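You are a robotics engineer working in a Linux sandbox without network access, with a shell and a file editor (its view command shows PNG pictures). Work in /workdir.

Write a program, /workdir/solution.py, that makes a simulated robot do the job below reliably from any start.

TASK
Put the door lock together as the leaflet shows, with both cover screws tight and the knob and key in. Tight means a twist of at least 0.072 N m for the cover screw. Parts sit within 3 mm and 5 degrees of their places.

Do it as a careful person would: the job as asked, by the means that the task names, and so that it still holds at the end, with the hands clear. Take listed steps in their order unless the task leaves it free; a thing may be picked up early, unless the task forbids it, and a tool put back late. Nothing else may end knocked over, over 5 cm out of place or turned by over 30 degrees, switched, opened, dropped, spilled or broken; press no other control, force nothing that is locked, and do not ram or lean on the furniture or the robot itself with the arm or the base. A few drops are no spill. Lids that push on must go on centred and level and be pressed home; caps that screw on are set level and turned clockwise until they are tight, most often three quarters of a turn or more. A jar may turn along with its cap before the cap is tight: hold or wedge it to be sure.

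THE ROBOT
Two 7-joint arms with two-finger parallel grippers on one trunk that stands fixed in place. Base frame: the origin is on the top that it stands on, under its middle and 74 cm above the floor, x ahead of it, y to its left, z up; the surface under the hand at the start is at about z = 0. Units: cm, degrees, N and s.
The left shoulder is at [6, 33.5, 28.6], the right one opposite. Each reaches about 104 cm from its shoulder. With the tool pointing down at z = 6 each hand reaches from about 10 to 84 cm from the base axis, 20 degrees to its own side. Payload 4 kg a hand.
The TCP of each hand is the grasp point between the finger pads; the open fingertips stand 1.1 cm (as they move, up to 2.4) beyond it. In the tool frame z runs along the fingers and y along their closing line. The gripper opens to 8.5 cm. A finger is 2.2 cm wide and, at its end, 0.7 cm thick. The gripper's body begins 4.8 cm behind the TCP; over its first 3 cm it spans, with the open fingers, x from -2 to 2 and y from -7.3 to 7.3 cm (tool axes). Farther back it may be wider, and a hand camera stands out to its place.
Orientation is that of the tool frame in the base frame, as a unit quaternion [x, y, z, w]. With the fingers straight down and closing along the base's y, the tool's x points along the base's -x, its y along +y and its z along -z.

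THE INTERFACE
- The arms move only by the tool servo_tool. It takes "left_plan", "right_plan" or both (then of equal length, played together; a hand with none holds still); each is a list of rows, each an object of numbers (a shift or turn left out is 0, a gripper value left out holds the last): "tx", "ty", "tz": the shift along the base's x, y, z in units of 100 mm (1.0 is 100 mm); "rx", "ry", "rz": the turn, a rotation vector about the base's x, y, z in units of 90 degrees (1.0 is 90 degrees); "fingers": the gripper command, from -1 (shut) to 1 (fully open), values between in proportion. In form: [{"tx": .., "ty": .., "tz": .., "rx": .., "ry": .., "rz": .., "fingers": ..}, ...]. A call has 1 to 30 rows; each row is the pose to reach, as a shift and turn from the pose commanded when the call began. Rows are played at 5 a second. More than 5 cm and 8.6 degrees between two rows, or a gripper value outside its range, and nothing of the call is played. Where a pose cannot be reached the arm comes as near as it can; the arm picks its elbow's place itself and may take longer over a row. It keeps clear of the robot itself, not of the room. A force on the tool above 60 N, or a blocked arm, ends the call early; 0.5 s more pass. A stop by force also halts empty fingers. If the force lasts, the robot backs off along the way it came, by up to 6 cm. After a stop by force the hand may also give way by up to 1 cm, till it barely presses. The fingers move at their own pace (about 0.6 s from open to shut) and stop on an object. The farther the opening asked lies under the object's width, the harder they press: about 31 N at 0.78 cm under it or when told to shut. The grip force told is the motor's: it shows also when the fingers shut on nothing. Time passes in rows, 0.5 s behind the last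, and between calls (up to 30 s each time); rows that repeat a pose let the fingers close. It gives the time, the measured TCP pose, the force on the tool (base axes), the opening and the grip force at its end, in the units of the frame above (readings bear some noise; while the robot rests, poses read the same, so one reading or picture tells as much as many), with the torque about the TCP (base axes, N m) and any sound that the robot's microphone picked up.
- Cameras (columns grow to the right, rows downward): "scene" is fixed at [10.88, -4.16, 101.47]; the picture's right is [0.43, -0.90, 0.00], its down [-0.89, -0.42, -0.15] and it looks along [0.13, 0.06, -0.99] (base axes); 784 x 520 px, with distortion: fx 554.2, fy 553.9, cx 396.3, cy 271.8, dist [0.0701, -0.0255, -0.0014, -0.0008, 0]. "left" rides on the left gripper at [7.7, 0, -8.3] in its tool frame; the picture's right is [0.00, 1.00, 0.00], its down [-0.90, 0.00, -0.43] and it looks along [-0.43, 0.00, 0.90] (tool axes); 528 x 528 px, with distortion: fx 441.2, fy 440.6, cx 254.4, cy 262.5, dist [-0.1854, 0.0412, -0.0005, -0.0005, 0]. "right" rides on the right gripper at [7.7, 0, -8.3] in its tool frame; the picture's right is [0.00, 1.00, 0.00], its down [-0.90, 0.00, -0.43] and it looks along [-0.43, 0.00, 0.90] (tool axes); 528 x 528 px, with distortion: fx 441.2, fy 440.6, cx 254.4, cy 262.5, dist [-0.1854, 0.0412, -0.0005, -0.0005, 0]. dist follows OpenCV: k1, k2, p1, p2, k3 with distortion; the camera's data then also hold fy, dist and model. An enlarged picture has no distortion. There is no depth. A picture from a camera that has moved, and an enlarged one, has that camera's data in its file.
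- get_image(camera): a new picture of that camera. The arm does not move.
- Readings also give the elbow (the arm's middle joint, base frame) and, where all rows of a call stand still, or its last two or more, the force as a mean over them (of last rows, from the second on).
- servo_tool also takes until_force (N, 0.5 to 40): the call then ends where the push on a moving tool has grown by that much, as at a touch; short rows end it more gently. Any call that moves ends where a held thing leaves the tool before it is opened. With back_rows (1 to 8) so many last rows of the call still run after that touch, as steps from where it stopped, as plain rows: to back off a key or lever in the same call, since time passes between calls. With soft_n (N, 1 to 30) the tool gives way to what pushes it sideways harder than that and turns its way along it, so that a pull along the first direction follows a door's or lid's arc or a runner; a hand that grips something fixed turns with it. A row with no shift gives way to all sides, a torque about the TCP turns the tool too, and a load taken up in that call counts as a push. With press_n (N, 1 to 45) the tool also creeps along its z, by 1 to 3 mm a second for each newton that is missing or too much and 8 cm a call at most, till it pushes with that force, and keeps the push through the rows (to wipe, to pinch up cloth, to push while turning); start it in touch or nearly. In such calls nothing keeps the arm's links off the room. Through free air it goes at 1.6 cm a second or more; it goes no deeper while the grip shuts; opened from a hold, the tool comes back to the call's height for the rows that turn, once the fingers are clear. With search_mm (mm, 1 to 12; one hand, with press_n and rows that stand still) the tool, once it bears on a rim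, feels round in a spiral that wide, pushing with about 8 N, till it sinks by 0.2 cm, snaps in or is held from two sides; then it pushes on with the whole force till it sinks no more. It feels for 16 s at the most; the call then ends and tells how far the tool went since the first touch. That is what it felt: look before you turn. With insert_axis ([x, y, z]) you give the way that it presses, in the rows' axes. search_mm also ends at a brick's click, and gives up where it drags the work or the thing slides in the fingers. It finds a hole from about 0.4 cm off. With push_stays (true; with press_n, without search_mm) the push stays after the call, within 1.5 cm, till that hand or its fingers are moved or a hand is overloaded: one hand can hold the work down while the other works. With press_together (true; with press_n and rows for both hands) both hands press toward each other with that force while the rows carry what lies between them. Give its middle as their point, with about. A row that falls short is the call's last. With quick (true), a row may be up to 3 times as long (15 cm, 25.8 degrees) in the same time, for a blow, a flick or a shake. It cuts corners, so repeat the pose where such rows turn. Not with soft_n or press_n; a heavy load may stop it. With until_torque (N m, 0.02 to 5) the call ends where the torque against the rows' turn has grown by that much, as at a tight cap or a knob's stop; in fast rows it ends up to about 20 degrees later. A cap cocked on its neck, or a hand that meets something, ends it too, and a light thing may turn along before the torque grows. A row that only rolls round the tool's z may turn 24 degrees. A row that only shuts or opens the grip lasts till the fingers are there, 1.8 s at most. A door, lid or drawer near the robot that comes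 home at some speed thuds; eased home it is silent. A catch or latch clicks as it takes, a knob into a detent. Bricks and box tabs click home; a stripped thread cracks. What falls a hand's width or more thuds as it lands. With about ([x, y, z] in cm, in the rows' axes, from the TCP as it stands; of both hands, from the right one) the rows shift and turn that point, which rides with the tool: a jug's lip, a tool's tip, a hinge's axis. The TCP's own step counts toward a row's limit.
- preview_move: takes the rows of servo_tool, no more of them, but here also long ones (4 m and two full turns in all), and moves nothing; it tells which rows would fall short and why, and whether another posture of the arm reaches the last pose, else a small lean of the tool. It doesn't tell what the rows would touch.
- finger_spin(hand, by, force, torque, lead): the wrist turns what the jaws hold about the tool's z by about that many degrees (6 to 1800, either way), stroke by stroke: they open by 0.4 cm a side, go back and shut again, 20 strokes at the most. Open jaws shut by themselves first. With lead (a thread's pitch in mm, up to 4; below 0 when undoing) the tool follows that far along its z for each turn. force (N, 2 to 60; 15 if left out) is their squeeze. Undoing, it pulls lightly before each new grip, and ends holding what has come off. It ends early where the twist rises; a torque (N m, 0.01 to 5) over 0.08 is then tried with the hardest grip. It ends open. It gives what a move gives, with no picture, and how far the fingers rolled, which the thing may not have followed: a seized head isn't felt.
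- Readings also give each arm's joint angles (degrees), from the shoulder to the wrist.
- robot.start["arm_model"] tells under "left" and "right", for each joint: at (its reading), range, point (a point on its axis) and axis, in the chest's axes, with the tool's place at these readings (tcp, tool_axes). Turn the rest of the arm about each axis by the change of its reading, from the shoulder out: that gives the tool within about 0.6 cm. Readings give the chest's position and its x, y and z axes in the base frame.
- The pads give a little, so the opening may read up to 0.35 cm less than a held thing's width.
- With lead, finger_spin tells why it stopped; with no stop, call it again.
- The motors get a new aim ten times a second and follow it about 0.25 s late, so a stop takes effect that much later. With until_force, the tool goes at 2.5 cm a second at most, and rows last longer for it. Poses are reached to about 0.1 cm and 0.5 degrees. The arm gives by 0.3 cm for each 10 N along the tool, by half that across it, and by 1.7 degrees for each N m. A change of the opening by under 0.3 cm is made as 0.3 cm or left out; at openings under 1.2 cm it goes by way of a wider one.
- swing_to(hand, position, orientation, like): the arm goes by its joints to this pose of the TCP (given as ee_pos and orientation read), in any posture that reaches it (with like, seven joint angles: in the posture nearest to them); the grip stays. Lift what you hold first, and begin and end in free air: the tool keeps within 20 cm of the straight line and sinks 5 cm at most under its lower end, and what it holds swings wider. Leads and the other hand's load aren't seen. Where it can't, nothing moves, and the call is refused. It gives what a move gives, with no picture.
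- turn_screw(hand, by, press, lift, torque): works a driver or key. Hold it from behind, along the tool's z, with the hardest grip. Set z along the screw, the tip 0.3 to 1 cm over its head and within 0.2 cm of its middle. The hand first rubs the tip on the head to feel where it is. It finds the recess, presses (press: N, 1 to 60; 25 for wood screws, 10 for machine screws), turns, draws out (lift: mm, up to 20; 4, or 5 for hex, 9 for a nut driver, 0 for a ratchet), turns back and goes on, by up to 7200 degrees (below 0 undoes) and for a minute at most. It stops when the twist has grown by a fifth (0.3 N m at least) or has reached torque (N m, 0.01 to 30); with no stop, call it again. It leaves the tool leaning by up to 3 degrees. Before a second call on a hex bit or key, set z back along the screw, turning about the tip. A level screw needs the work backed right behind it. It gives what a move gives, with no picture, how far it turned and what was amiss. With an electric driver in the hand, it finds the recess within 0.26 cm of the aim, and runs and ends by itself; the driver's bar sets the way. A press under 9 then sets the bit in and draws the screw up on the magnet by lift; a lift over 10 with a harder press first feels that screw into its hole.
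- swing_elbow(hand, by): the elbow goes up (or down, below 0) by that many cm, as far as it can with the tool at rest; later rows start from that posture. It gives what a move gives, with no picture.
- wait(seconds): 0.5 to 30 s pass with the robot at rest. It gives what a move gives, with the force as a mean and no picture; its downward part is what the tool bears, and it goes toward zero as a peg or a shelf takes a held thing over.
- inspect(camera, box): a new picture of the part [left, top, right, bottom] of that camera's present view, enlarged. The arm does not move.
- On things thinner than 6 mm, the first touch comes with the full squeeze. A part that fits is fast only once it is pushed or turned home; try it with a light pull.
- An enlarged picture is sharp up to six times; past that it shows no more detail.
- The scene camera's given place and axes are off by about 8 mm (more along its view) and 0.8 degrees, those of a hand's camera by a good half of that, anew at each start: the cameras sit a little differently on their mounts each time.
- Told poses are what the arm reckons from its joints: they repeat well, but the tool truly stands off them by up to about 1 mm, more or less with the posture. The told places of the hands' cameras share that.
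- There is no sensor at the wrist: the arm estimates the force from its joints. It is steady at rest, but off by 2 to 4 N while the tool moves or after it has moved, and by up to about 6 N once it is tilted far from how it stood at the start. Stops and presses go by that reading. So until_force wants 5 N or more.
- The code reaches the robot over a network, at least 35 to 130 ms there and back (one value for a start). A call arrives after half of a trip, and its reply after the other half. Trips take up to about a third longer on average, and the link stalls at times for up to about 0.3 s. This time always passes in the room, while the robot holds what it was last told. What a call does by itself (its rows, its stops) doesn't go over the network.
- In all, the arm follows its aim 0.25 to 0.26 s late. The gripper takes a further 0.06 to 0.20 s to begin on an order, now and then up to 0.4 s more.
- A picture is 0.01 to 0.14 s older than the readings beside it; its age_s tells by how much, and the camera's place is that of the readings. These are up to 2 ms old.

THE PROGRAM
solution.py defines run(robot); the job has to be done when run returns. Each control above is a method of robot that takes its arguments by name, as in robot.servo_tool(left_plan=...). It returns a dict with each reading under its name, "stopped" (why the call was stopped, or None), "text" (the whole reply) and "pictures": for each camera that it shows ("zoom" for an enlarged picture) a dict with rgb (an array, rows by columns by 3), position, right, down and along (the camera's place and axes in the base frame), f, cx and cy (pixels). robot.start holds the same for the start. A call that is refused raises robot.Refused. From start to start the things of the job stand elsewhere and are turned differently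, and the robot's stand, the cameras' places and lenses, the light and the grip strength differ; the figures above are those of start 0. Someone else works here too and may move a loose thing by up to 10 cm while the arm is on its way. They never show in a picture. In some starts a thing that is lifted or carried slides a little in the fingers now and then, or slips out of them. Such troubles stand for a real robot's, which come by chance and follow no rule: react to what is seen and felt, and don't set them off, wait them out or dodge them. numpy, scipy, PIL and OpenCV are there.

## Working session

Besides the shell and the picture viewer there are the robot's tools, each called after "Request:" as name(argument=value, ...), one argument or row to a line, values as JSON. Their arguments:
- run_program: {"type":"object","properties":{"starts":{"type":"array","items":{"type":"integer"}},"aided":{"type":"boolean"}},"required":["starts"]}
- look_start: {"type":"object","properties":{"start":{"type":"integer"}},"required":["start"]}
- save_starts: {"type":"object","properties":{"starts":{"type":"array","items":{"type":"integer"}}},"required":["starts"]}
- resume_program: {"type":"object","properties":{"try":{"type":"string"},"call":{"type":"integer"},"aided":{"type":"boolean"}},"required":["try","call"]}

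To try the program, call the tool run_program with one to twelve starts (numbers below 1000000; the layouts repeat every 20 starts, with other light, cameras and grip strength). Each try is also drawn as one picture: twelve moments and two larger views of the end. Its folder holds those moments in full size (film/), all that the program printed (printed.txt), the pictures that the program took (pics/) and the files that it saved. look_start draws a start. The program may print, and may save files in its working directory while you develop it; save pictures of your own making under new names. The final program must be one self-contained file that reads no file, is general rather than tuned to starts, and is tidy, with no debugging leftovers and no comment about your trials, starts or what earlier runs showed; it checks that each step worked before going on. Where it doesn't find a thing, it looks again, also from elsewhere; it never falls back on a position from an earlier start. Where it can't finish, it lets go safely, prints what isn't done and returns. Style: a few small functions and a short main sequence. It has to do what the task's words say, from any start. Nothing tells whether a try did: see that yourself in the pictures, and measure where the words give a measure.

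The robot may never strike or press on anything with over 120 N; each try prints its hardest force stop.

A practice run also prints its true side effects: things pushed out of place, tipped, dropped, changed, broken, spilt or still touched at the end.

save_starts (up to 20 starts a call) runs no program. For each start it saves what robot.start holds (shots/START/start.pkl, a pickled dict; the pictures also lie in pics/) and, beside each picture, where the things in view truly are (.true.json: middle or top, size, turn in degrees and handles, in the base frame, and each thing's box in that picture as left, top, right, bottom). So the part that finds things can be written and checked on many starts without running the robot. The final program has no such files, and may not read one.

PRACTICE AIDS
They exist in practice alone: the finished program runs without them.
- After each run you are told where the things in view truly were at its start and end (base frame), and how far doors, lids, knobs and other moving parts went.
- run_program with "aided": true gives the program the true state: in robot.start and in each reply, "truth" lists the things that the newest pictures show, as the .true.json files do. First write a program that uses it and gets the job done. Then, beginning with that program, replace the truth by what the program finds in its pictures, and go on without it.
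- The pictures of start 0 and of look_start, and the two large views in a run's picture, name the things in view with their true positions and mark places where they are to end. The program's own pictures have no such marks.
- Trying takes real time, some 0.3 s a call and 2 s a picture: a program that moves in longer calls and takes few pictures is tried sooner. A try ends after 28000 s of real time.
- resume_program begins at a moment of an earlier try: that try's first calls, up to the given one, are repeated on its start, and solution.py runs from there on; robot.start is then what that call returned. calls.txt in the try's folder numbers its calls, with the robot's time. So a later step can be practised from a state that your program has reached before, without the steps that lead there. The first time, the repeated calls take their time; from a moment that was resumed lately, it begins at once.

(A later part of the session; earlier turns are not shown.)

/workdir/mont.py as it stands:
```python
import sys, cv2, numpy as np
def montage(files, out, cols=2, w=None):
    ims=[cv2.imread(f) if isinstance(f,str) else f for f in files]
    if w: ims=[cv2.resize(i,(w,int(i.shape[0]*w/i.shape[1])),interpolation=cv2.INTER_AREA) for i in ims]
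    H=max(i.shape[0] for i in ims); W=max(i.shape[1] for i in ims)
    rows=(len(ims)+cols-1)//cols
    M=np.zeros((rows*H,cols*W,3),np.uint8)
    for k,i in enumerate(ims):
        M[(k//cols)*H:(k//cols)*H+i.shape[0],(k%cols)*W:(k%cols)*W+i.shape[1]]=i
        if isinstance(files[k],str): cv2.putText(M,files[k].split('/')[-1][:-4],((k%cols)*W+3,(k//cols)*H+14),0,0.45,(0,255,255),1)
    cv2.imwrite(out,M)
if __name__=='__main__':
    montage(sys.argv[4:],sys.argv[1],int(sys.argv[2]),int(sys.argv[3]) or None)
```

View /workdir/runs/002_start4/film.png

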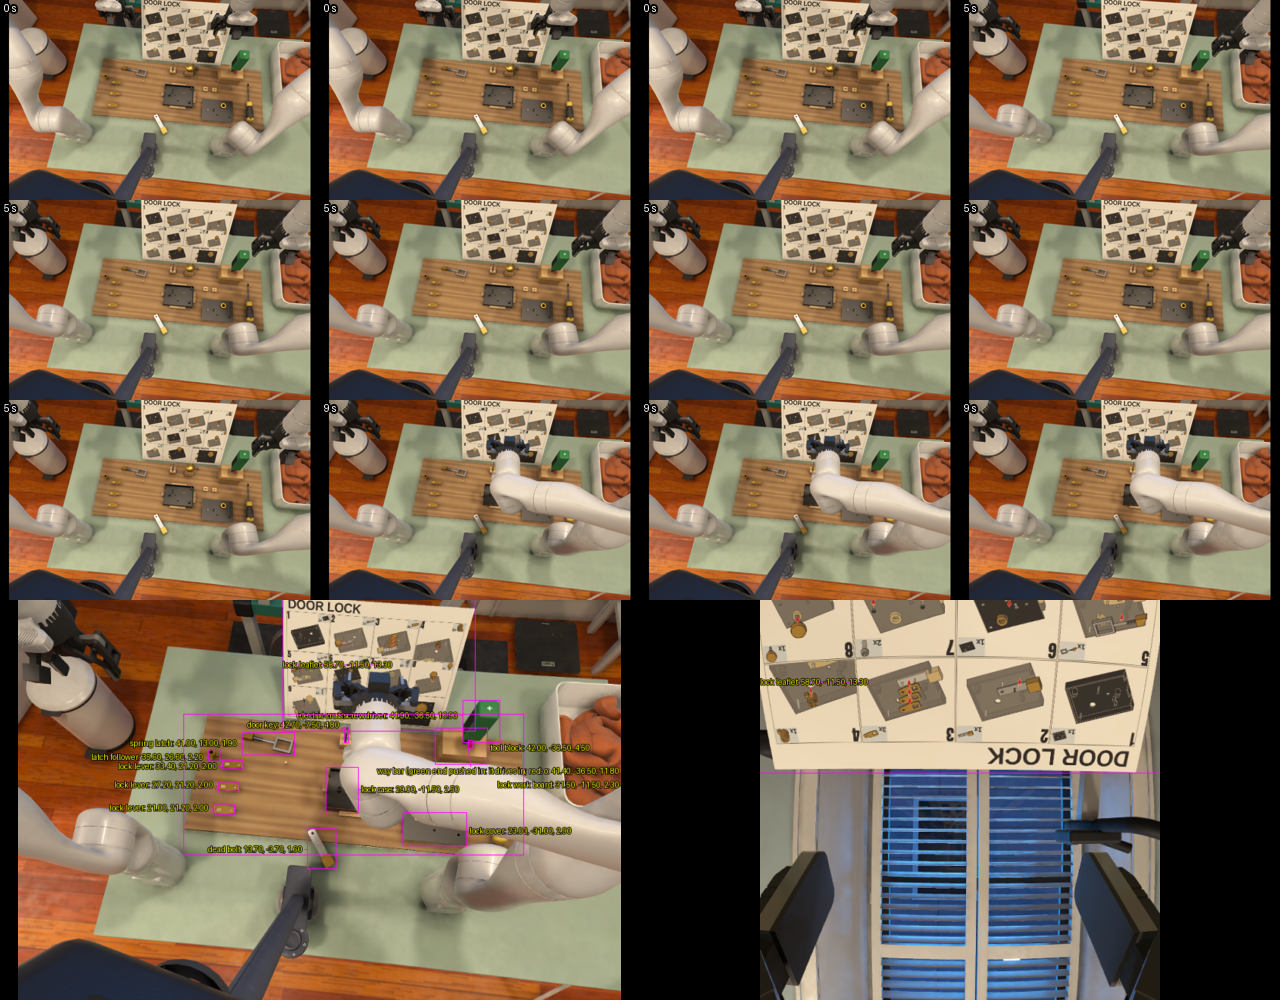

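```bash
cd /workdir; mkdir -p dev; cat > dev/lib0.py <<'EOF'
import numpy as np, time, pickle, os
from scipy.spatial.transform import Rotation as Rot

CAM_AT = np.array([7.7, 0, -8.3])
CAM_TILT = 25.5

def down(yaw=0, pitch=0):
    return Rot.from_euler('z', yaw, degrees=True) * Rot.from_euler('y', pitch, degrees=True) * Rot.from_quat([0,1,0,0])

class Arm:
    def __init__(s, robot, h):
        s.robot, s.h, s.r = robot, h, robot.start
    @property
    def p(s): return np.array(s.r[s.h+'_ee_pos'], float)
    @property
    def R(s): return Rot.from_quat(s.r[s.h+'_orientation'])
    def go(s, p, R=None, f=None, step=4.0, hold=0, **kw):
        R = s.R if R is None else R
        for _ in range(4):
            d = np.array(p, float) - s.p
            rv = (R * s.R.inv()).as_rotvec(degrees=True)
            n = int(max(1, np.ceil(np.linalg.norm(d)/step), np.ceil(np.linalg.norm(rv)/8)))
            rows = []
            for i in list(range(1, n+1)) + [n]*hold:
                t = i/n
                row = dict(zip(['tx','ty','tz','rx','ry','rz'], [*(d*t/10), *(rv*t/90)]))
                if f is not None: row['fingers'] = f
                rows.append({k: float(v) for k, v in row.items()})
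            s.r = s.robot.servo_tool(**{s.h+'_plan': rows[:30]}, **kw)
            if len(rows) <= 30: break
        e = np.array(p, float) - s.p
        print(s.h, 'go', np.round(p,2), 'err', np.round(e,2), np.round((R*s.R.inv()).as_rotvec(degrees=True),1), 'F', s.r[s.h+'_ft_force'], 'w', s.r[s.h+'_grip_width'], s.r['stopped'], 'q', s.r[s.h+'_joint angles'])
        return s.r
    def aim(s, target, dist, yaw=0, pitch=CAM_TILT):
        R = down(yaw, pitch)
        along = R.apply([-0.43, 0, 0.903])
        return np.array(target) - along*dist - R.apply(CAM_AT), R
    def shot(s, name, box=None):
        r = s.robot.inspect(camera=s.h, box=box) if box else s.robot.get_image(camera=s.h)
        pic = r['pictures']['zoom' if box else s.h]
        pickle.dump(dict(pic=pic, p=s.p, q=s.R.as_quat(), truth=r.get('truth'), keys=list(r.keys())), open(name+'.pkl','wb'))
        return pic
EOF
cat > dev/exp1.py <<'EOF'

def run(robot):
    L, Rr = Arm(robot,'left'), Arm(robot,'right')
    print(os.getcwd())
    Rr.go([35,-45,35], down())
    C = np.array([34,-1.5,1.3])
    k = 0
    for yaw, pitch, dist in [(0,25.5,19),(-90,25.5,19),(-45,0,20),(-120,0,20),(30,0,20)]:
        p, R = L.aim(C, dist, yaw, pitch)
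        L.go(p+[0,0,6], R); L.go(p, R, hold=2)
        L.shot(f'case{k}')
        for j, b in enumerate([(60,60,270,270),(250,60,460,270),(60,250,270,460),(250,250,460,460)]):
            L.shot(f'case{k}_{j}', list(b))
        k += 1
    for name, c, dist, half in [('bolt',[25.6,14.7,1.9],18,150),('lever',[32.2,31.2,2.0],17,80),('foll',[47.8,29.4,2.2],17,50),('latch',[47.5,18.5,1.9],20,170),('knob',[36.8,14.1,4.8],20,110),('key',[47.7,2.5,4.8],22,100)]:
        for k, (yaw, pitch) in enumerate([(0,25.5),(-40,-25),(-130 if c[0]<40 else 40,-25)]):
            p, R = L.aim(c, dist, yaw, pitch)
            p[2] = max(p[2], 12)
            L.go([*L.p[:2], 20]); L.go([*p[:2],20], R); L.go(p, R, hold=2)
            pic = L.shot(f'{name}{k}')
            v = np.array(c) - pic['position']
            u = pic['cx'] + pic['f']*v@pic['right']/(v@pic['along']); w = pic['cy'] + pic['f']*v@pic['down']/(v@pic['along'])
            L.shot(f'{name}{k}_z', [int(max(0,u-half)), int(max(0,w-half)), int(min(528,u+half)), int(min(528,w+half))])
EOF
cat dev/lib0.py dev/exp1.py > solution.py
```

```text
(no output)
```

Request:
run_program(
  starts=[2],
  aided=true,
)

```text
start 2: the program ran to its end; ended at 121 s after 126 calls; force stops 0; side effects: none; picture: runs/004_start2/film.png
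truly, at the start (base frame, cm): dead bolt middle [25.6, 14.7, 1.9], turned -130.0 degrees; lock lever middle [26.0, 31.2, 2.0], turned -90.0 degrees; lock lever middle [32.2, 31.2, 2.0], turned -90.0 degrees; lock lever middle [38.4, 31.2, 2.0], turned -90.0 degrees; latch follower middle [47.8, 29.4, 2.2], turned -110.0 degrees; spring latch middle [47.5, 18.5, 1.9], turned -90.0 degrees; lock cover middle [28.0, -21.0, 2.9], turned -90.0 degrees; door knob middle [36.8, 14.1, 4.8], turned 166.0 degrees; door key middle [47.7, 2.5, 4.8], turned -90.0 degrees; cover screw middle [51.2, -11.6, 1.3], turned 86.0 degrees; cover screw middle [47.9, -11.9, 1.3], turned -117.0 degrees; electric cross screwdriver middle [46.9, -26.5, 16.9], turned -90.0 degrees; way bar (green end pushed in: it drives in; red: o middle [46.4, -26.5, 11.8], slid to 0.5 (shut -0.5, open 0.5); lock case middle [34.0, -1.5, 2.5], turned -90.0 degrees; lock work board middle [36.5, -1.5, 2.3], turned -90.0 degrees; electric cross screwdriver shaft middle [47.0, -26.5, 6.5], turned to 0.0 degrees (shut 0.0, open 360.0)
truly, at the end (base frame, cm): dead bolt middle [25.6, 14.7, 1.9], turned -130.0 degrees; latch follower middle [47.8, 29.4, 2.2], turned -110.0 degrees; spring latch middle [47.5, 18.5, 1.9], turned -90.0 degrees; lock cover middle [28.0, -21.0, 2.9], turned -90.0 degrees; door knob middle [36.8, 14.1, 4.8], turned 166.0 degrees; door key middle [47.7, 2.5, 4.8], turned -90.0 degrees; cover screw middle [51.2, -11.6, 1.3], turned 86.0 degrees; cover screw middle [47.9, -11.9, 1.3], turned -117.0 degrees; lock work board middle [36.5, -1.5, 2.3], turned -90.0 degrees; lock case middle [34.0, -1.5, 2.5], turned -90.0 degrees; lock leaflet middle [63.7, -1.5, 13.3], turned -90.0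 degrees; way bar (green end pushed in: it drives in; red: o middle [46.4, -26.5, 11.8], slid to 0.5 (shut -0.5, open 0.5); electric cross screwdriver middle [46.9, -26.5, 16.9], turned -90.0 degrees; electric cross screwdriver shaft middle [47.0, -26.5, 6.5], turned to 0.0 degrees (shut 0.0, open 360.0); tool block middle [47.0, -26.5, 4.5], turned -90.0 degrees; cross screwdriver middle [34.0, -36.5, 2.5], turned 0.0 degrees
truly, parts that move: way bar (green end pushed in: it drives in; red: o slides from -5 (shut) to 5 (open) mm: 5 at the start, 5 to 5 on the way, 5 at the end; electric cross screwdriver shaft turns from 0 (shut) to 360 (open) degrees: 0 at the start, 0 to 0 on the way, 0 at the end
.07  0.05 -0.03] [0.  0.1 0.1] F [-0.2, 0.0, 0.0] w 8.53 None q [-14.0, 60.5, -81.3, 83.5, 36.5, 96.1, 113.7]
left go [40.19 14.1  14.  ] err [-0.03  0.04  0.08] [-0.1  0.2 -0.1] F [0.3, -1.4, 0.1] w 8.53 None q [-13.7, 65.0, -77.5, 87.7, 40.6, 89.6, 113.4]
left go [40.22 14.06 20.  ] err [-0.06 -0.03 -0.05] [-0.   0.1  0. ] F [-0.3, -0.5, -1.6] w 8.53 None q [-14.0, 60.4, -81.2, 83.5, 36.6, 96.1, 113.7]
left go [33.02 17.28 20.  ] err [ 0.06 -0.01  0.03] [-0.3  0.1 -0.1] F [-1.3, -0.5, -0.1] w 8.53 None q [-43.7, 47.8, -114.3, 139.0, 69.3, 60.6, 112.8]
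left go [33.02 17.28 13.27] err [-0.13  0.04 -1.21] [-0.1 -0.5  0.3] F [-0.6, -2.2, -1.5] w 8.53 None q [-40.7, 31.7, -86.7, 144.7, 82.2, 30.7, 108.9]
left go [33.15 17.24 20.  ] err [ 0.03 -0.06  0.07] [ 0.  -0.1  0.1] F [0.4, -1.9, -0.1] w 8.53 None q [-53.5, 35.2, -107.6, 138.3, 61.5, 42.9, 126.5]
left go [39.98 17.88 20.  ] err [ 2.59  0.36 -0.02] [ -0.    0.1 -31.1] F [-1.7, -0.6, -0.3] w 8.53 None q [-19.4, 98.3, -145.6, 117.4, 69.2, 117.4, 175.4]
left go [39.98 17.88 13.27] err [ 2.59  0.36 -6.78] [  0.    0.  -31.2] F [-1.4, -0.5, -0.4] w 8.53 None q [-19.4, 98.2, -145.6, 117.5, 69.2, 117.4, 175.3]
left go [37.39 17.52 20.  ] err [ 0.   -0.01 -0.05] [0. 0. 0.] F [-1.4, -0.5, -0.3] w 8.53 None q [-19.4, 98.2, -145.6, 117.5, 69.2, 117.4, 175.3]
left go [51.09  2.5  20.  ] err [0.02 0.01 0.09] [-0.1 -0.2  0.1] F [0.1, -0.3, 1.1] w 8.53 None q [10.9, 69.9, -76.1, 40.5, 45.6, 112.3, 124.5]
left go [51.09  2.5  16.  ] err [-0.04 -0.04 -0.03] [ 0.  -0.2  0.1] F [0.5, -0.9, -0.2] w 8.53 None q [9.4, 72.3, -75.0, 44.7, 46.1, 107.7, 124.2]
left go [51.13  2.54 20.  ] err [ 0.01  0.05 -0.06] [0.  0.1 0.1] F [-0.4, -0.8, -2.1] w 8.53 None q [10.9, 69.4, -75.0, 40.6, 44.6, 112.0, 124.9]
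left go [42.73  6.67 20.  ] err [ 0.02 -0.02  0.06] [ 0.5  0.  -0. ] F [-0.9, 0.2, -0.7] w 8.53 None q [-21.0, 50.4, -93.8, 119.3, 76.2, 60.9, 116.5]
left go [42.73  6.67 14.54] err [-0.05  0.05 -0.  ] [-0.2 -0.5 -0.2] F [0.5, 0.3, 1.4] w 8.53 None q [-16.9, 54.5, -86.3, 123.1, 85.4, 58.3, 109.1]
left go [42.78  6.62 20.  ] err [ 0.04 -0.09 -0.05] [ 0.1  0.2 -0. ] F [1.7, 1.2, -1.1] w 8.53 None q [-20.5, 50.3, -93.7, 118.6, 75.4, 61.8, 116.9]
left go [42.73 -1.67 20.  ] err [-0.03  0.07  0.11] [-0.1 -0.1  0.1] F [-0.2, 1.0, 1.9] w 8.53 None q [26.6, 48.1, -60.1, 84.3, 61.0, 89.6, 45.8]
left go [42.73 -1.67 14.54] err [ 0.02 -0.05 -0.02] [-0.  -0.1  0.2] F [0.3, -0.5, 2.3] w 8.53 None q [27.4, 51.6, -57.1, 88.7, 63.9, 84.1, 41.2]
```

```bash
cd /workdir; ls runs/004_start2 | tr '\n' ' '; head -12 runs/004_start2/printed.txt; cat > pk.py <<'EOF'
import sys, pickle, cv2, numpy as np
from mont import montage
def load(f): return pickle.load(open(f,'rb'))
if __name__=='__main__':
    ims=[]
    for f in sys.argv[4:]:
        im=cv2.cvtColor(load(f)['pic']['rgb'],cv2.COLOR_RGB2BGR)
        cv2.putText(im,f.split('/')[-1][:-4],(3,14),0,0.5,(0,255,255),1)
        ims.append(im)
    montage(ims,sys.argv[1],int(sys.argv[2]),int(sys.argv[3]) or None)
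EOF
R=runs/004_start2; python3 pk.py tmp/a.png 3 0 $R/case0.pkl $R/case0_0.pkl $R/case0_1.pkl $R/case2.pkl $R/case0_2.pkl $R/case0_3.pkl
```

```text
bolt0.pkl bolt0_z.pkl bolt1.pkl bolt1_z.pkl bolt2.pkl bolt2_z.pkl calls.txt case0.pkl case0_0.pkl case0_1.pkl case0_2.pkl case0_3.pkl case1.pkl case1_0.pkl case1_1.pkl case1_2.pkl case1_3.pkl case2.pkl case2_0.pkl case2_1.pkl case2_2.pkl case2_3.pkl case3.pkl case3_0.pkl case3_1.pkl case3_2.pkl case3_3.pkl case4.pkl case4_0.pkl case4_1.pkl case4_2.pkl case4_3.pkl film film.png foll0.pkl foll0_z.pkl foll1.pkl foll1_z.pkl foll2.pkl foll2_z.pkl key0.pkl key0_z.pkl key1.pkl key1_z.pkl key2.pkl key2_z.pkl knob0.pkl knob0_z.pkl knob1.pkl knob1_z.pkl knob2.pkl knob2_z.pkl latch0.pkl latch0_z.pkl latch1.pkl latch1_z.pkl latch2.pkl latch2_z.pkl lever0.pkl lever0_z.pkl lever1.pkl lever1_z.pkl lever2.pkl lever2_z.pkl pics printed.txt solution.py /workdir/runs/004_start2
right go [ 35 -45  35] err [-0.04  0.03  0.05] [-0.3  0.   0. ] F [0.1, 0.0, -0.9] w 8.53 None q [78.0, -22.4, 76.0, 99.7, 21.5, 86.2, 175.5]
left go [37.39 -1.5  15.5 ] err [-0.02  0.06  0.02] [-0.2  0.2  0.2] F [-0.4, 0.1, -1.2] w 8.53 None q [12.9, 55.0, -53.0, 74.4, 20.4, 82.5, 118.3]
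left go [37.39 -1.5   9.5 ] err [-0.02 -0.05  0.02] [ 0.2 -0.  -0.1] F [0.7, -0.5, 0.4] w 8.53 None q [12.9, 59.7, -50.9, 77.7, 22.9, 75.6, 118.8]
left go [34.   -4.89 15.5 ] err [ 0.04 -0.03 -0.08] [-0.1 -0.1 -0.1] F [1.6, -0.8, -0.1] w 8.53 None q [34.9, 62.1, -64.9, 69.3, 52.4, 104.8, 175.5]
left go [34.   -4.89  9.5 ] err [-0.05  0.03  0.03] [-0.2 -0.1 -0.3] F [0.4, 0.9, 1.3] w 8.53 None q [34.9, 66.6, -62.3, 72.3, 54.9, 98.8, 173.4]
left go [33.36 -0.86 17.06] err [ 0.05 -0.01  0.02] [ 0.   0.4 -0.1] F [-0.2, -0.8, -0.2] w 8.53 None q [10.2, 45.5, -70.7, 99.4, 46.3, 69.7, 131.5]
left go [33.36 -0.86 11.06] err [ 0.03 -0.03 -0.02] [-0.2  0.1  0.1] F [0.2, 0.3, 0.5] w 8.53 None q [12.6, 50.1, -65.4, 103.5, 51.8, 62.8, 127.7]
left go [34.45 -0.72 17.06] err [0.16 0.04 0.63] [ 0.1  0.1 -7.8] F [-0.3, -0.1, -2.2] w 8.53 None q [14.7, 85.6, -118.7, 98.9, 80.5, 117.4, 175.2]
left go [34.45 -0.72 11.06] err [ 0.29 -0.04 -4.93] [ 0.   0.2 -7.3] F [-1.7, -1.3, 1.2] w 8.53 None q [14.6, 86.0, -118.3, 99.6, 80.6, 117.1, 175.3]
left go [33.22 -1.95 17.06] err [0.04 0.02 0.02] [0.  0.  0.1] F [-0.7, 0.1, -0.4] w 8.53 None q [9.5, 58.9, -87.3, 97.6, 59.4, 83.8, 45.5]
left go [33.22 -1.95 11.06] err [ 0.   -0.01 -0.02] [0.1 0.  0.3] F [-0.1, -1.2, -0.2] w 8.53 None q [10.2, 64.2, -83.4, 101.9, 65.7, 78.9, 42.1]
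```

View /workdir/tmp/a.png

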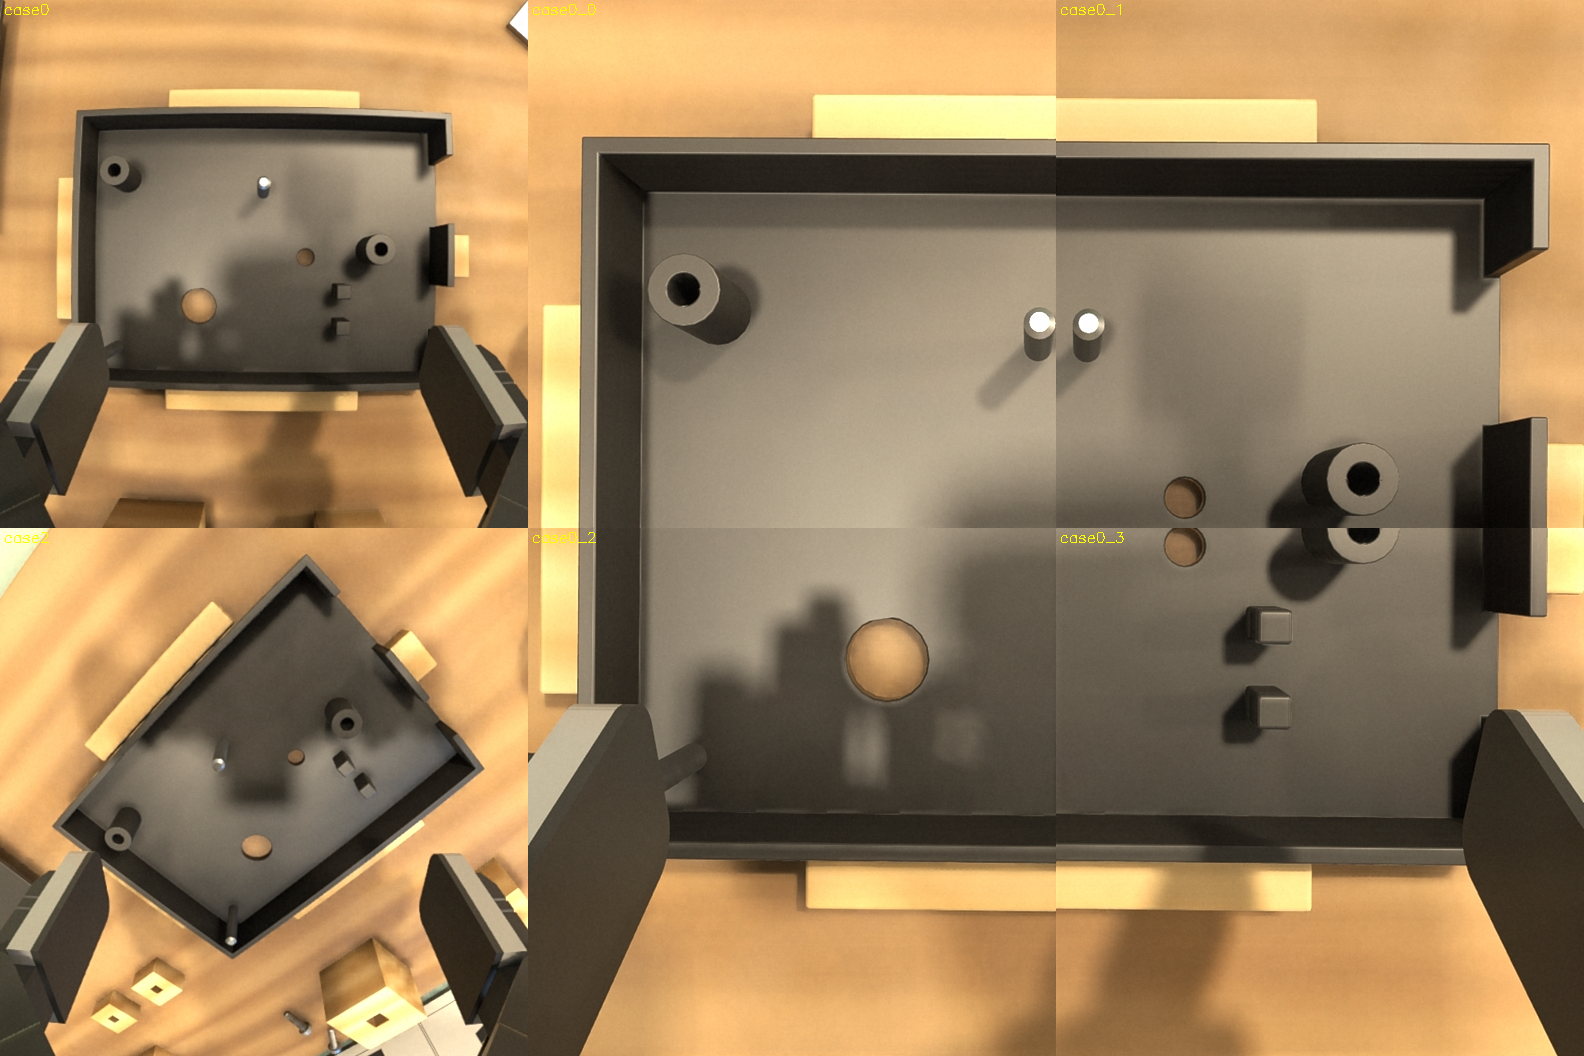

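```bash
cd /workdir; R=runs/004_start2; python3 pk.py tmp/a.png 3 0 $R/bolt{0,1,2}_z.pkl $R/lever{0,1,2}_z.pkl $R/foll{0,1,2}_z.pkl;  python3 pk.py tmp/b.png 3 0 $R/latch{0,1,2}_z.pkl $R/knob{0,1,2}_z.pkl $R/key{0,1,2}_z.pkl
```

```text
(no output)
```

View /workdir/tmp/a.png

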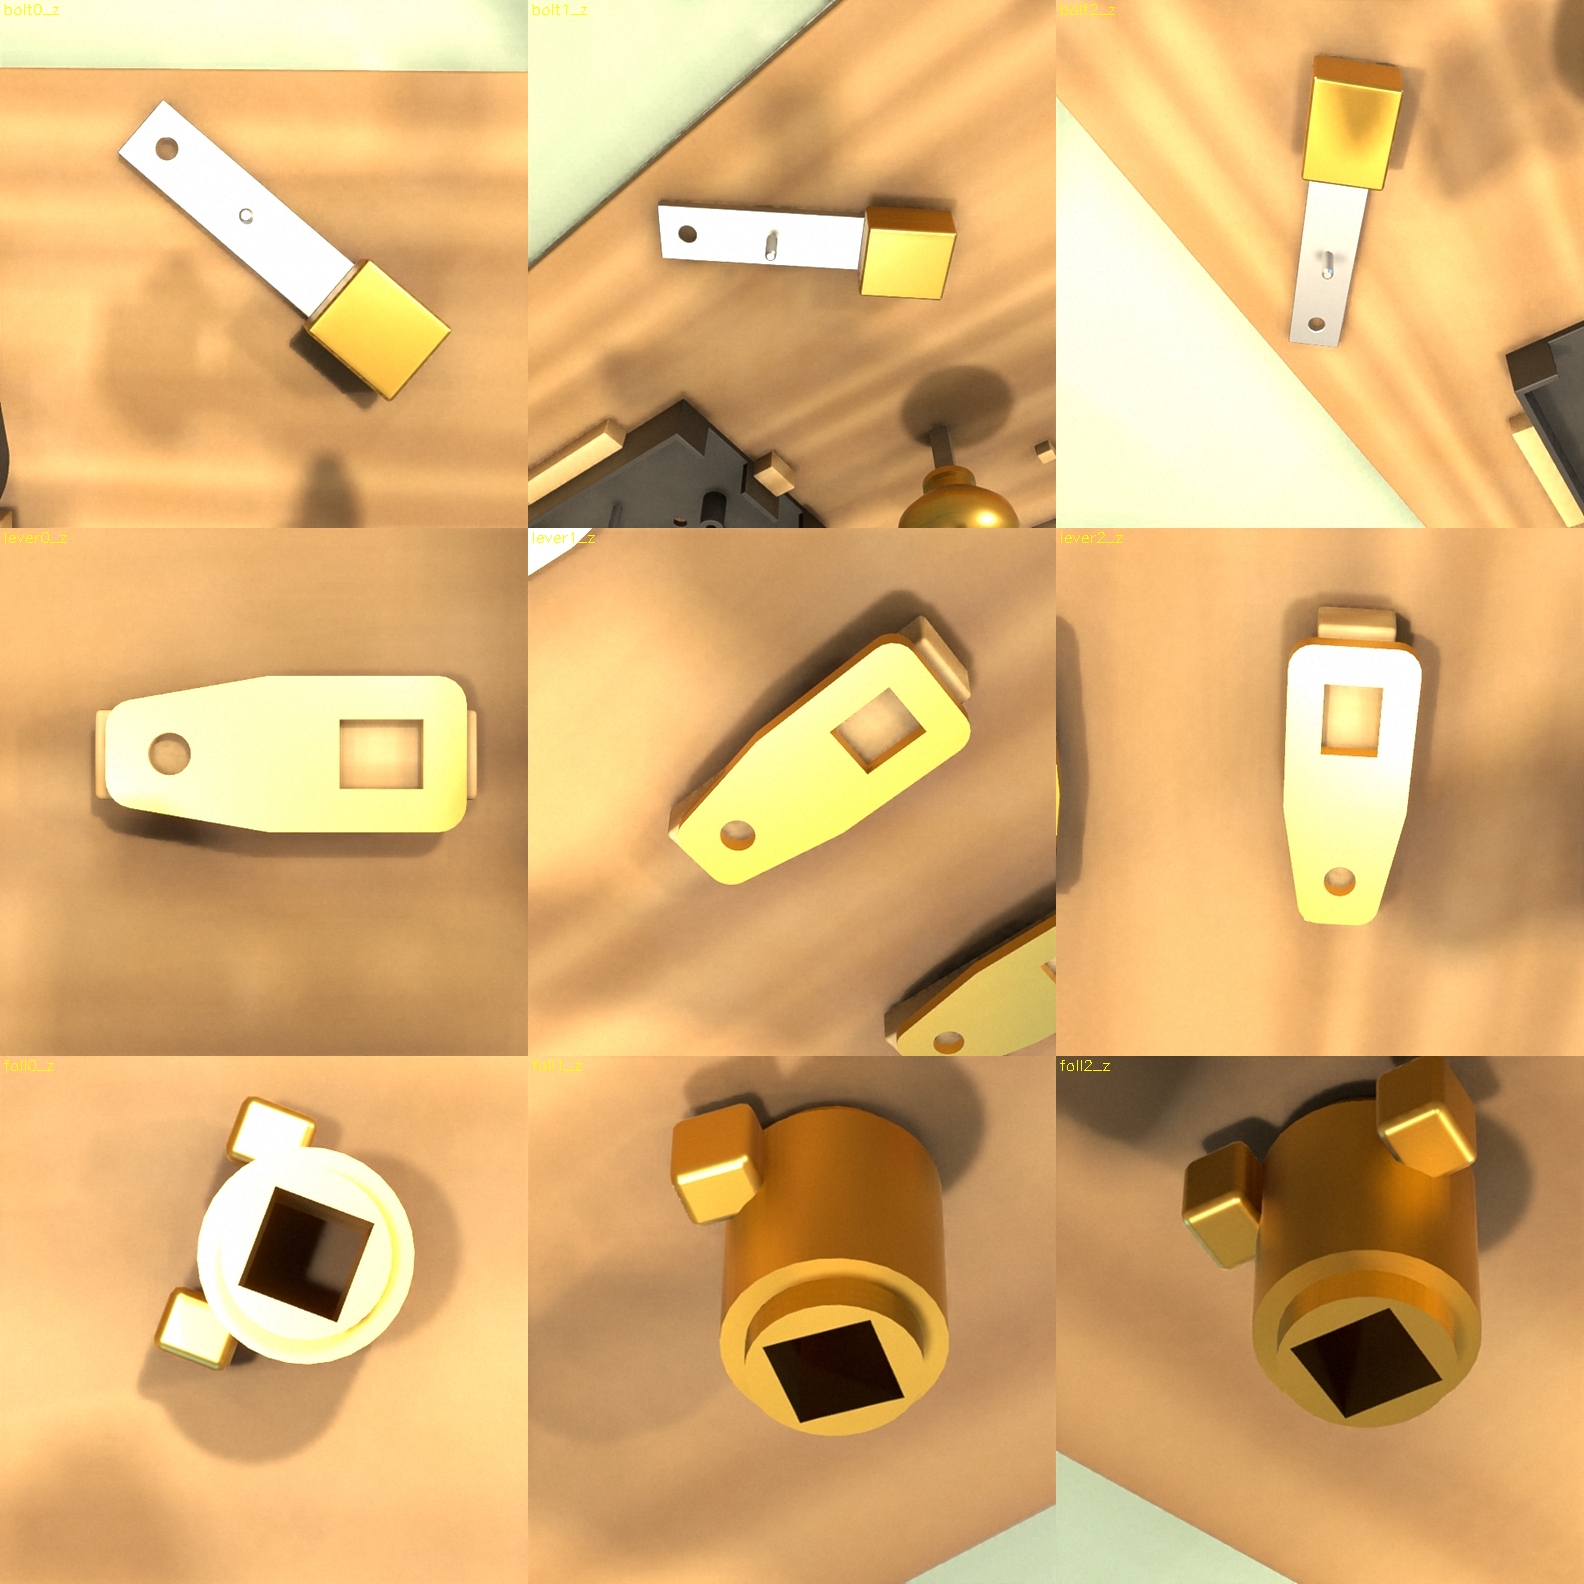

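View /workdir/tmp/b.png

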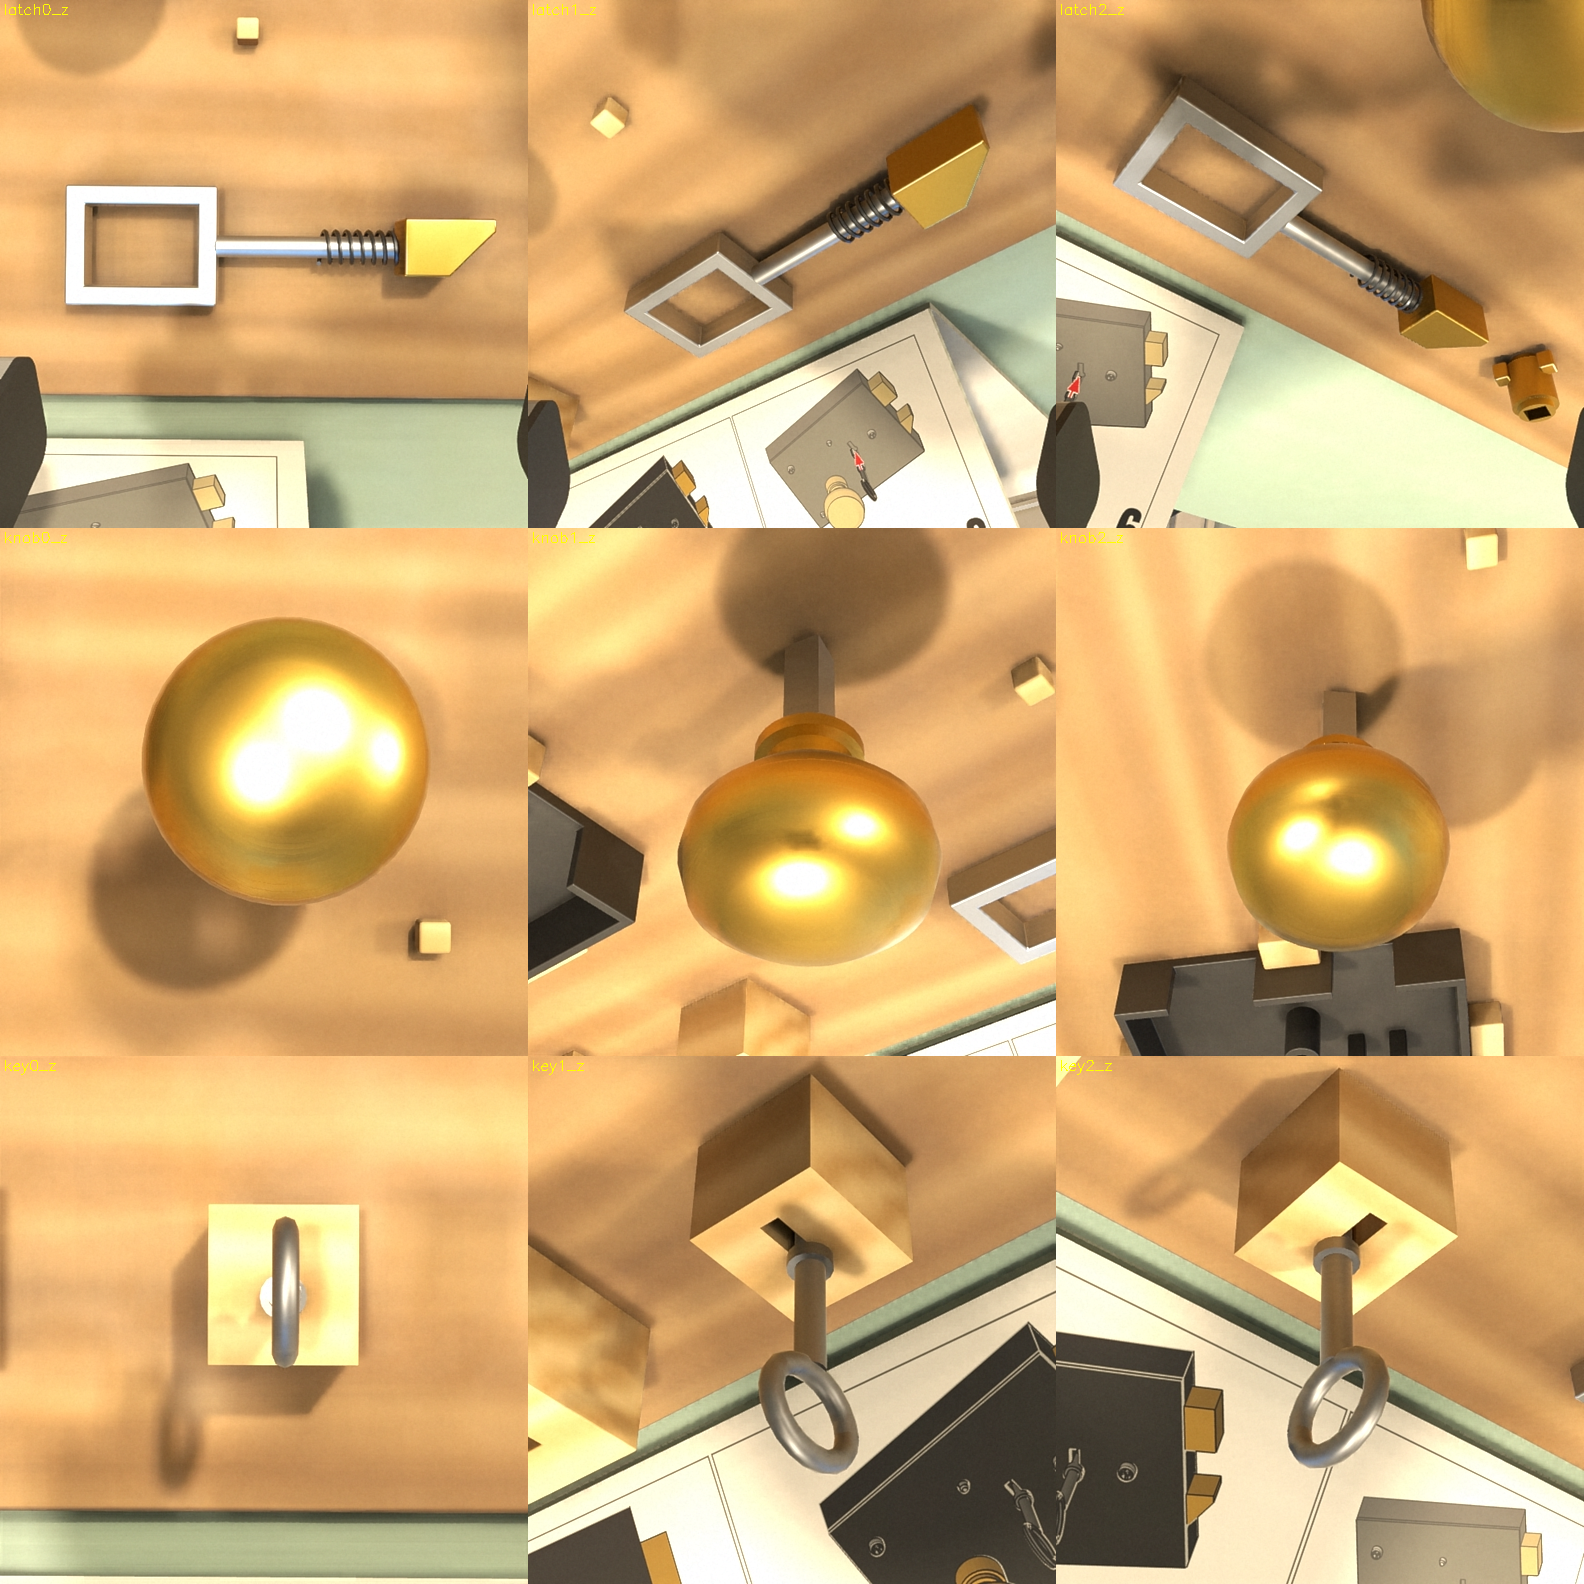

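```bash
cd /workdir; cat > dev/exp2.py <<'EOF'

def run(robot):
    L, Rr = Arm(robot,'left'), Arm(robot,'right')
    A = Rr
    def views(name, c, dist, half, vs, zsafe=20, zmin=9):
        for k, (yaw, pitch) in enumerate(vs):
            p, R = A.aim(c, dist, yaw, pitch)
            if p[2] < zmin:
                p = p - R.apply([-0.43,0,0.903]) * (zmin-p[2]) / -R.apply([-0.43,0,0.903])[2]
            A.go([*A.p[:2], max(zsafe,A.p[2])]); A.go([*p[:2],max(zsafe,p[2])], R); A.go(p, R, hold=2)
            pic = A.shot(f'{name}{k}')
            v = np.array(c) - pic['position']
            u = pic['cx'] + pic['f']*v@pic['right']/(v@pic['along']); w = pic['cy'] + pic['f']*v@pic['down']/(v@pic['along'])
            A.shot(f'{name}{k}_z', [int(max(0,u-half)), int(max(0,w-half)), int(min(528,u+half)), int(min(528,w+half))])
    views('case', [34,-1.5,1.3], 21, 220, [(0,25.5),(90,25.5),(45,0),(100,0),(-30,0)])
    views('cover', [28,-21,2.4], 21, 220, [(0,25.5),(45,-10),(-30,-25)])
    views('stand', [38.5,-15.5,2.4], 16, 110, [(0,25.5),(45,-10),(-20,-25)])
    views('screw', [49.5,-11.7,1.3], 18, 70, [(0,25.5),(0,0)], zmin=11)
    views('kblock', [47.5,-6,4], 18, 90, [(0,25.5),(0,0)], zmin=11)
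    A.go([30,-15,20],down())
    views('drv', [47,-26.5,13], 32, 200, [(0,-30),(-45,-30),(40,-30)], zsafe=30)
    views('drvtop', [47,-26.5,20], 24, 150, [(0,25.5)], zsafe=35, zmin=30)
EOF
cat dev/lib0.py dev/exp2.py > solution.py
```

```text
(no output)
```

Request:
run_program(
  starts=[2],
)

```text
start 2: the program ran to its end; ended at 98 s after 96 calls; force stops 0; side effects: none; picture: runs/005_start2/film.png
truly, at the start (base frame, cm): dead bolt middle [25.6, 14.7, 1.9], turned -130.0 degrees; lock lever middle [26.0, 31.2, 2.0], turned -90.0 degrees; lock lever middle [32.2, 31.2, 2.0], turned -90.0 degrees; lock lever middle [38.4, 31.2, 2.0], turned -90.0 degrees; latch follower middle [47.8, 29.4, 2.2], turned -110.0 degrees; spring latch middle [47.5, 18.5, 1.9], turned -90.0 degrees; lock cover middle [28.0, -21.0, 2.9], turned -90.0 degrees; door knob middle [36.8, 14.1, 4.8], turned 166.0 degrees; door key middle [47.7, 2.5, 4.8], turned -90.0 degrees; cover screw middle [51.2, -11.6, 1.3], turned 86.0 degrees; cover screw middle [47.9, -11.9, 1.3], turned -117.0 degrees; electric cross screwdriver middle [46.9, -26.5, 16.9], turned -90.0 degrees; way bar (green end pushed in: it drives in; red: o middle [46.4, -26.5, 11.8], slid to 0.5 (shut -0.5, open 0.5); lock case middle [34.0, -1.5, 2.5], turned -90.0 degrees; lock work board middle [36.5, -1.5, 2.3], turned -90.0 degrees; electric cross screwdriver shaft middle [47.0, -26.5, 6.5], turned to 0.0 degrees (shut 0.0, open 360.0)
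truly, at the end (base frame, cm): dead bolt middle [25.6, 14.7, 1.9], turned -130.0 degrees; lock lever middle [26.0, 31.2, 2.0], turned -90.0 degrees; lock lever middle [32.2, 31.2, 2.0], turned -90.0 degrees; lock lever middle [38.4, 31.2, 2.0], turned -90.0 degrees; latch follower middle [47.8, 29.4, 2.2], turned -110.0 degrees; spring latch middle [47.5, 18.5, 1.9], turned -90.0 degrees; lock cover middle [28.0, -21.0, 2.9], turned -90.0 degrees; door knob middle [36.8, 14.1, 4.8], turned 166.0 degrees; door key middle [47.7, 2.5, 4.8], turned -90.0 degrees; cover screw middle [51.2, -11.6, 1.3], turned 86.0 degrees; cover screw middle [47.9, -11.9, 1.3], turned -117.0 degrees; electric cross screwdriver middle [46.9, -26.5, 16.9], turned -90.0 degrees; way bar (green end pushed in: it drives in; red: o middle [46.4, -26.5, 11.8], slid to 0.5 (shut -0.5, open 0.5); tool block middle [47.0, -26.5, 4.5], turned -90.0 degrees; cross screwdriver middle [34.0, -36.5, 2.5], turned 0.0 degrees; lock leaflet middle [63.7, -1.5, 13.3], turned -90.0 degrees
truly, parts that move: way bar (green end pushed in: it drives in; red: o slides from -5 (shut) to 5 (open) mm: 5 at the start, 5 to 5 on the way, 5 at the end; electric cross screwdriver shaft turns from 0 (shut) to 360 (open) degrees: 0 at the start, 0 to 0 on the way, 0 at the end
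4, -158.4, 55.5, -24.8, 94.3, 168.3]
right go [50.93 -5.96 20.  ] err [-0.03  0.01 -0.05] [ 0.   0.2 -0. ] F [0.6, 0.0, -1.0] w 8.53 None q [-149.9, -53.5, -159.7, 48.3, -22.8, 105.0, 164.8]
right go [47.46 -6.   20.  ] err [-0.02  0.07 -0.02] [-0.7 -0.5  0. ] F [0.1, -1.7, -1.1] w 8.53 None q [-132.4, -32.8, -151.0, 85.3, -17.5, 66.5, 164.6]
right go [47.46 -6.   11.95] err [ 0.02 -0.05  0.03] [ 0.1  0.3 -0.1] F [-0.4, -0.3, -0.5] w 8.53 None q [-132.8, -38.5, -153.1, 91.9, -20.0, 54.2, 166.5]
right go [ 30 -15  20] err [ 0.03  0.08 -0.03] [0.  0.3 0.3] F [-0.8, -0.5, -0.7] w 8.53 None q [-117.0, -8.7, -145.5, 120.4, -6.1, 52.4, 154.6]
right go [ 29.97 -15.08  30.  ] err [ 0.03 -0.07  0.01] [ 0.1 -0.1  0. ] F [0.7, -0.7, -2.3] w 8.53 None q [-110.6, -1.0, -142.7, 107.2, -0.5, 71.9, 147.6]
right go [ 31.45 -26.5   30.  ] err [-0.03 -0.09  0.02] [-0.1 -0.2 -0.1] F [-0.9, 1.4, -1.1] w 8.53 None q [-120.0, 26.1, -159.9, 132.9, 35.0, 52.8, 123.1]
right go [ 31.45 -26.5   27.81] err [0.05 0.11 0.04] [ 0.1 -0.2  0. ] F [-1.2, -0.6, -0.2] w 8.53 None q [-120.1, 24.8, -158.6, 136.7, 37.4, 48.1, 120.5]
right go [ 31.4  -26.61  30.  ] err [-0.02  0.01 -0.02] [ 0.  -0.  -0.1] F [-2.0, -0.3, -0.3] w 8.53 None q [-120.0, 26.4, -159.9, 132.9, 35.2, 53.2, 123.1]
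right go [ 36.01 -15.51  30.  ] err [-0.08  0.04 -0.08] [ 0.2  0.1 -0. ] F [-1.3, -0.4, -0.2] w 8.53 None q [-110.8, -8.6, -160.2, 106.8, 28.9, 70.3, 74.3]
right go [ 36.01 -15.51  27.81] err [-0.   -0.04  0.14] [ 0.2  0.1 -0. ] F [-1.1, -0.2, -1.1] w 8.53 None q [-107.3, -10.7, -155.9, 109.6, 28.3, 65.8, 73.2]
right go [ 36.01 -15.47  30.  ] err [ 0.04 -0.02 -0.11] [-0.3 -0.1 -0.1] F [-1.7, -0.1, -0.2] w 8.53 None q [-102.7, -9.3, -150.9, 106.5, 27.2, 69.6, 76.0]
right go [ 35.09 -36.49  30.  ] err [-0.07 -0.    0.05] [-0.2  0.  -0. ] F [-1.3, 0.3, -0.2] w 8.53 None q [-87.6, 64.8, -134.5, 123.1, 49.4, 77.9, 166.7]
right go [ 35.09 -36.49  27.81] err [ 0.06 -0.02 -0.02] [-0.1 -0.1  0.1] F [0.2, 0.4, 1.1] w 8.53 None q [-85.3, 68.0, -134.4, 126.3, 52.9, 78.8, 162.7]
right go [ 35.03 -36.47  35.  ] err [-0.03  0.    0.03] [0. 0. 0.] F [-0.5, 0.9, -0.5] w 8.53 None q [-83.9, 63.2, -140.9, 115.6, 47.0, 86.6, 164.5]
right go [ 50.39 -26.5   35.  ] err [ 0.56  0.33 -0.14] [-0.4  2.  -1.4] F [0.7, -1.2, 0.0] w 8.53 None q [-10.3, 42.1, -43.0, 50.1, 18.1, 117.5, 157.4]
right go [ 50.39 -26.5   33.2 ] err [-0.03  0.    0.15] [-0.1 -0.2 -0.1] F [0.2, -1.3, -1.5] w 8.53 None q [-9.4, 44.9, -42.2, 49.5, 18.1, 117.4, 155.9]
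```

```bash
cd /workdir; R=runs/005_start2; python3 pk.py tmp/a.png 3 0 $R/cover{0,1,2}_z.pkl $R/stand{0,2}_z.pkl $R/screw0_z.pkl $R/screw1_z.pkl $R/kblock{0,1}_z.pkl;  python3 pk.py tmp/b.png 4 390 $R/drv{0,1,2}_z.pkl $R/drvtop0_z.pkl
```

```text
(no output)
```

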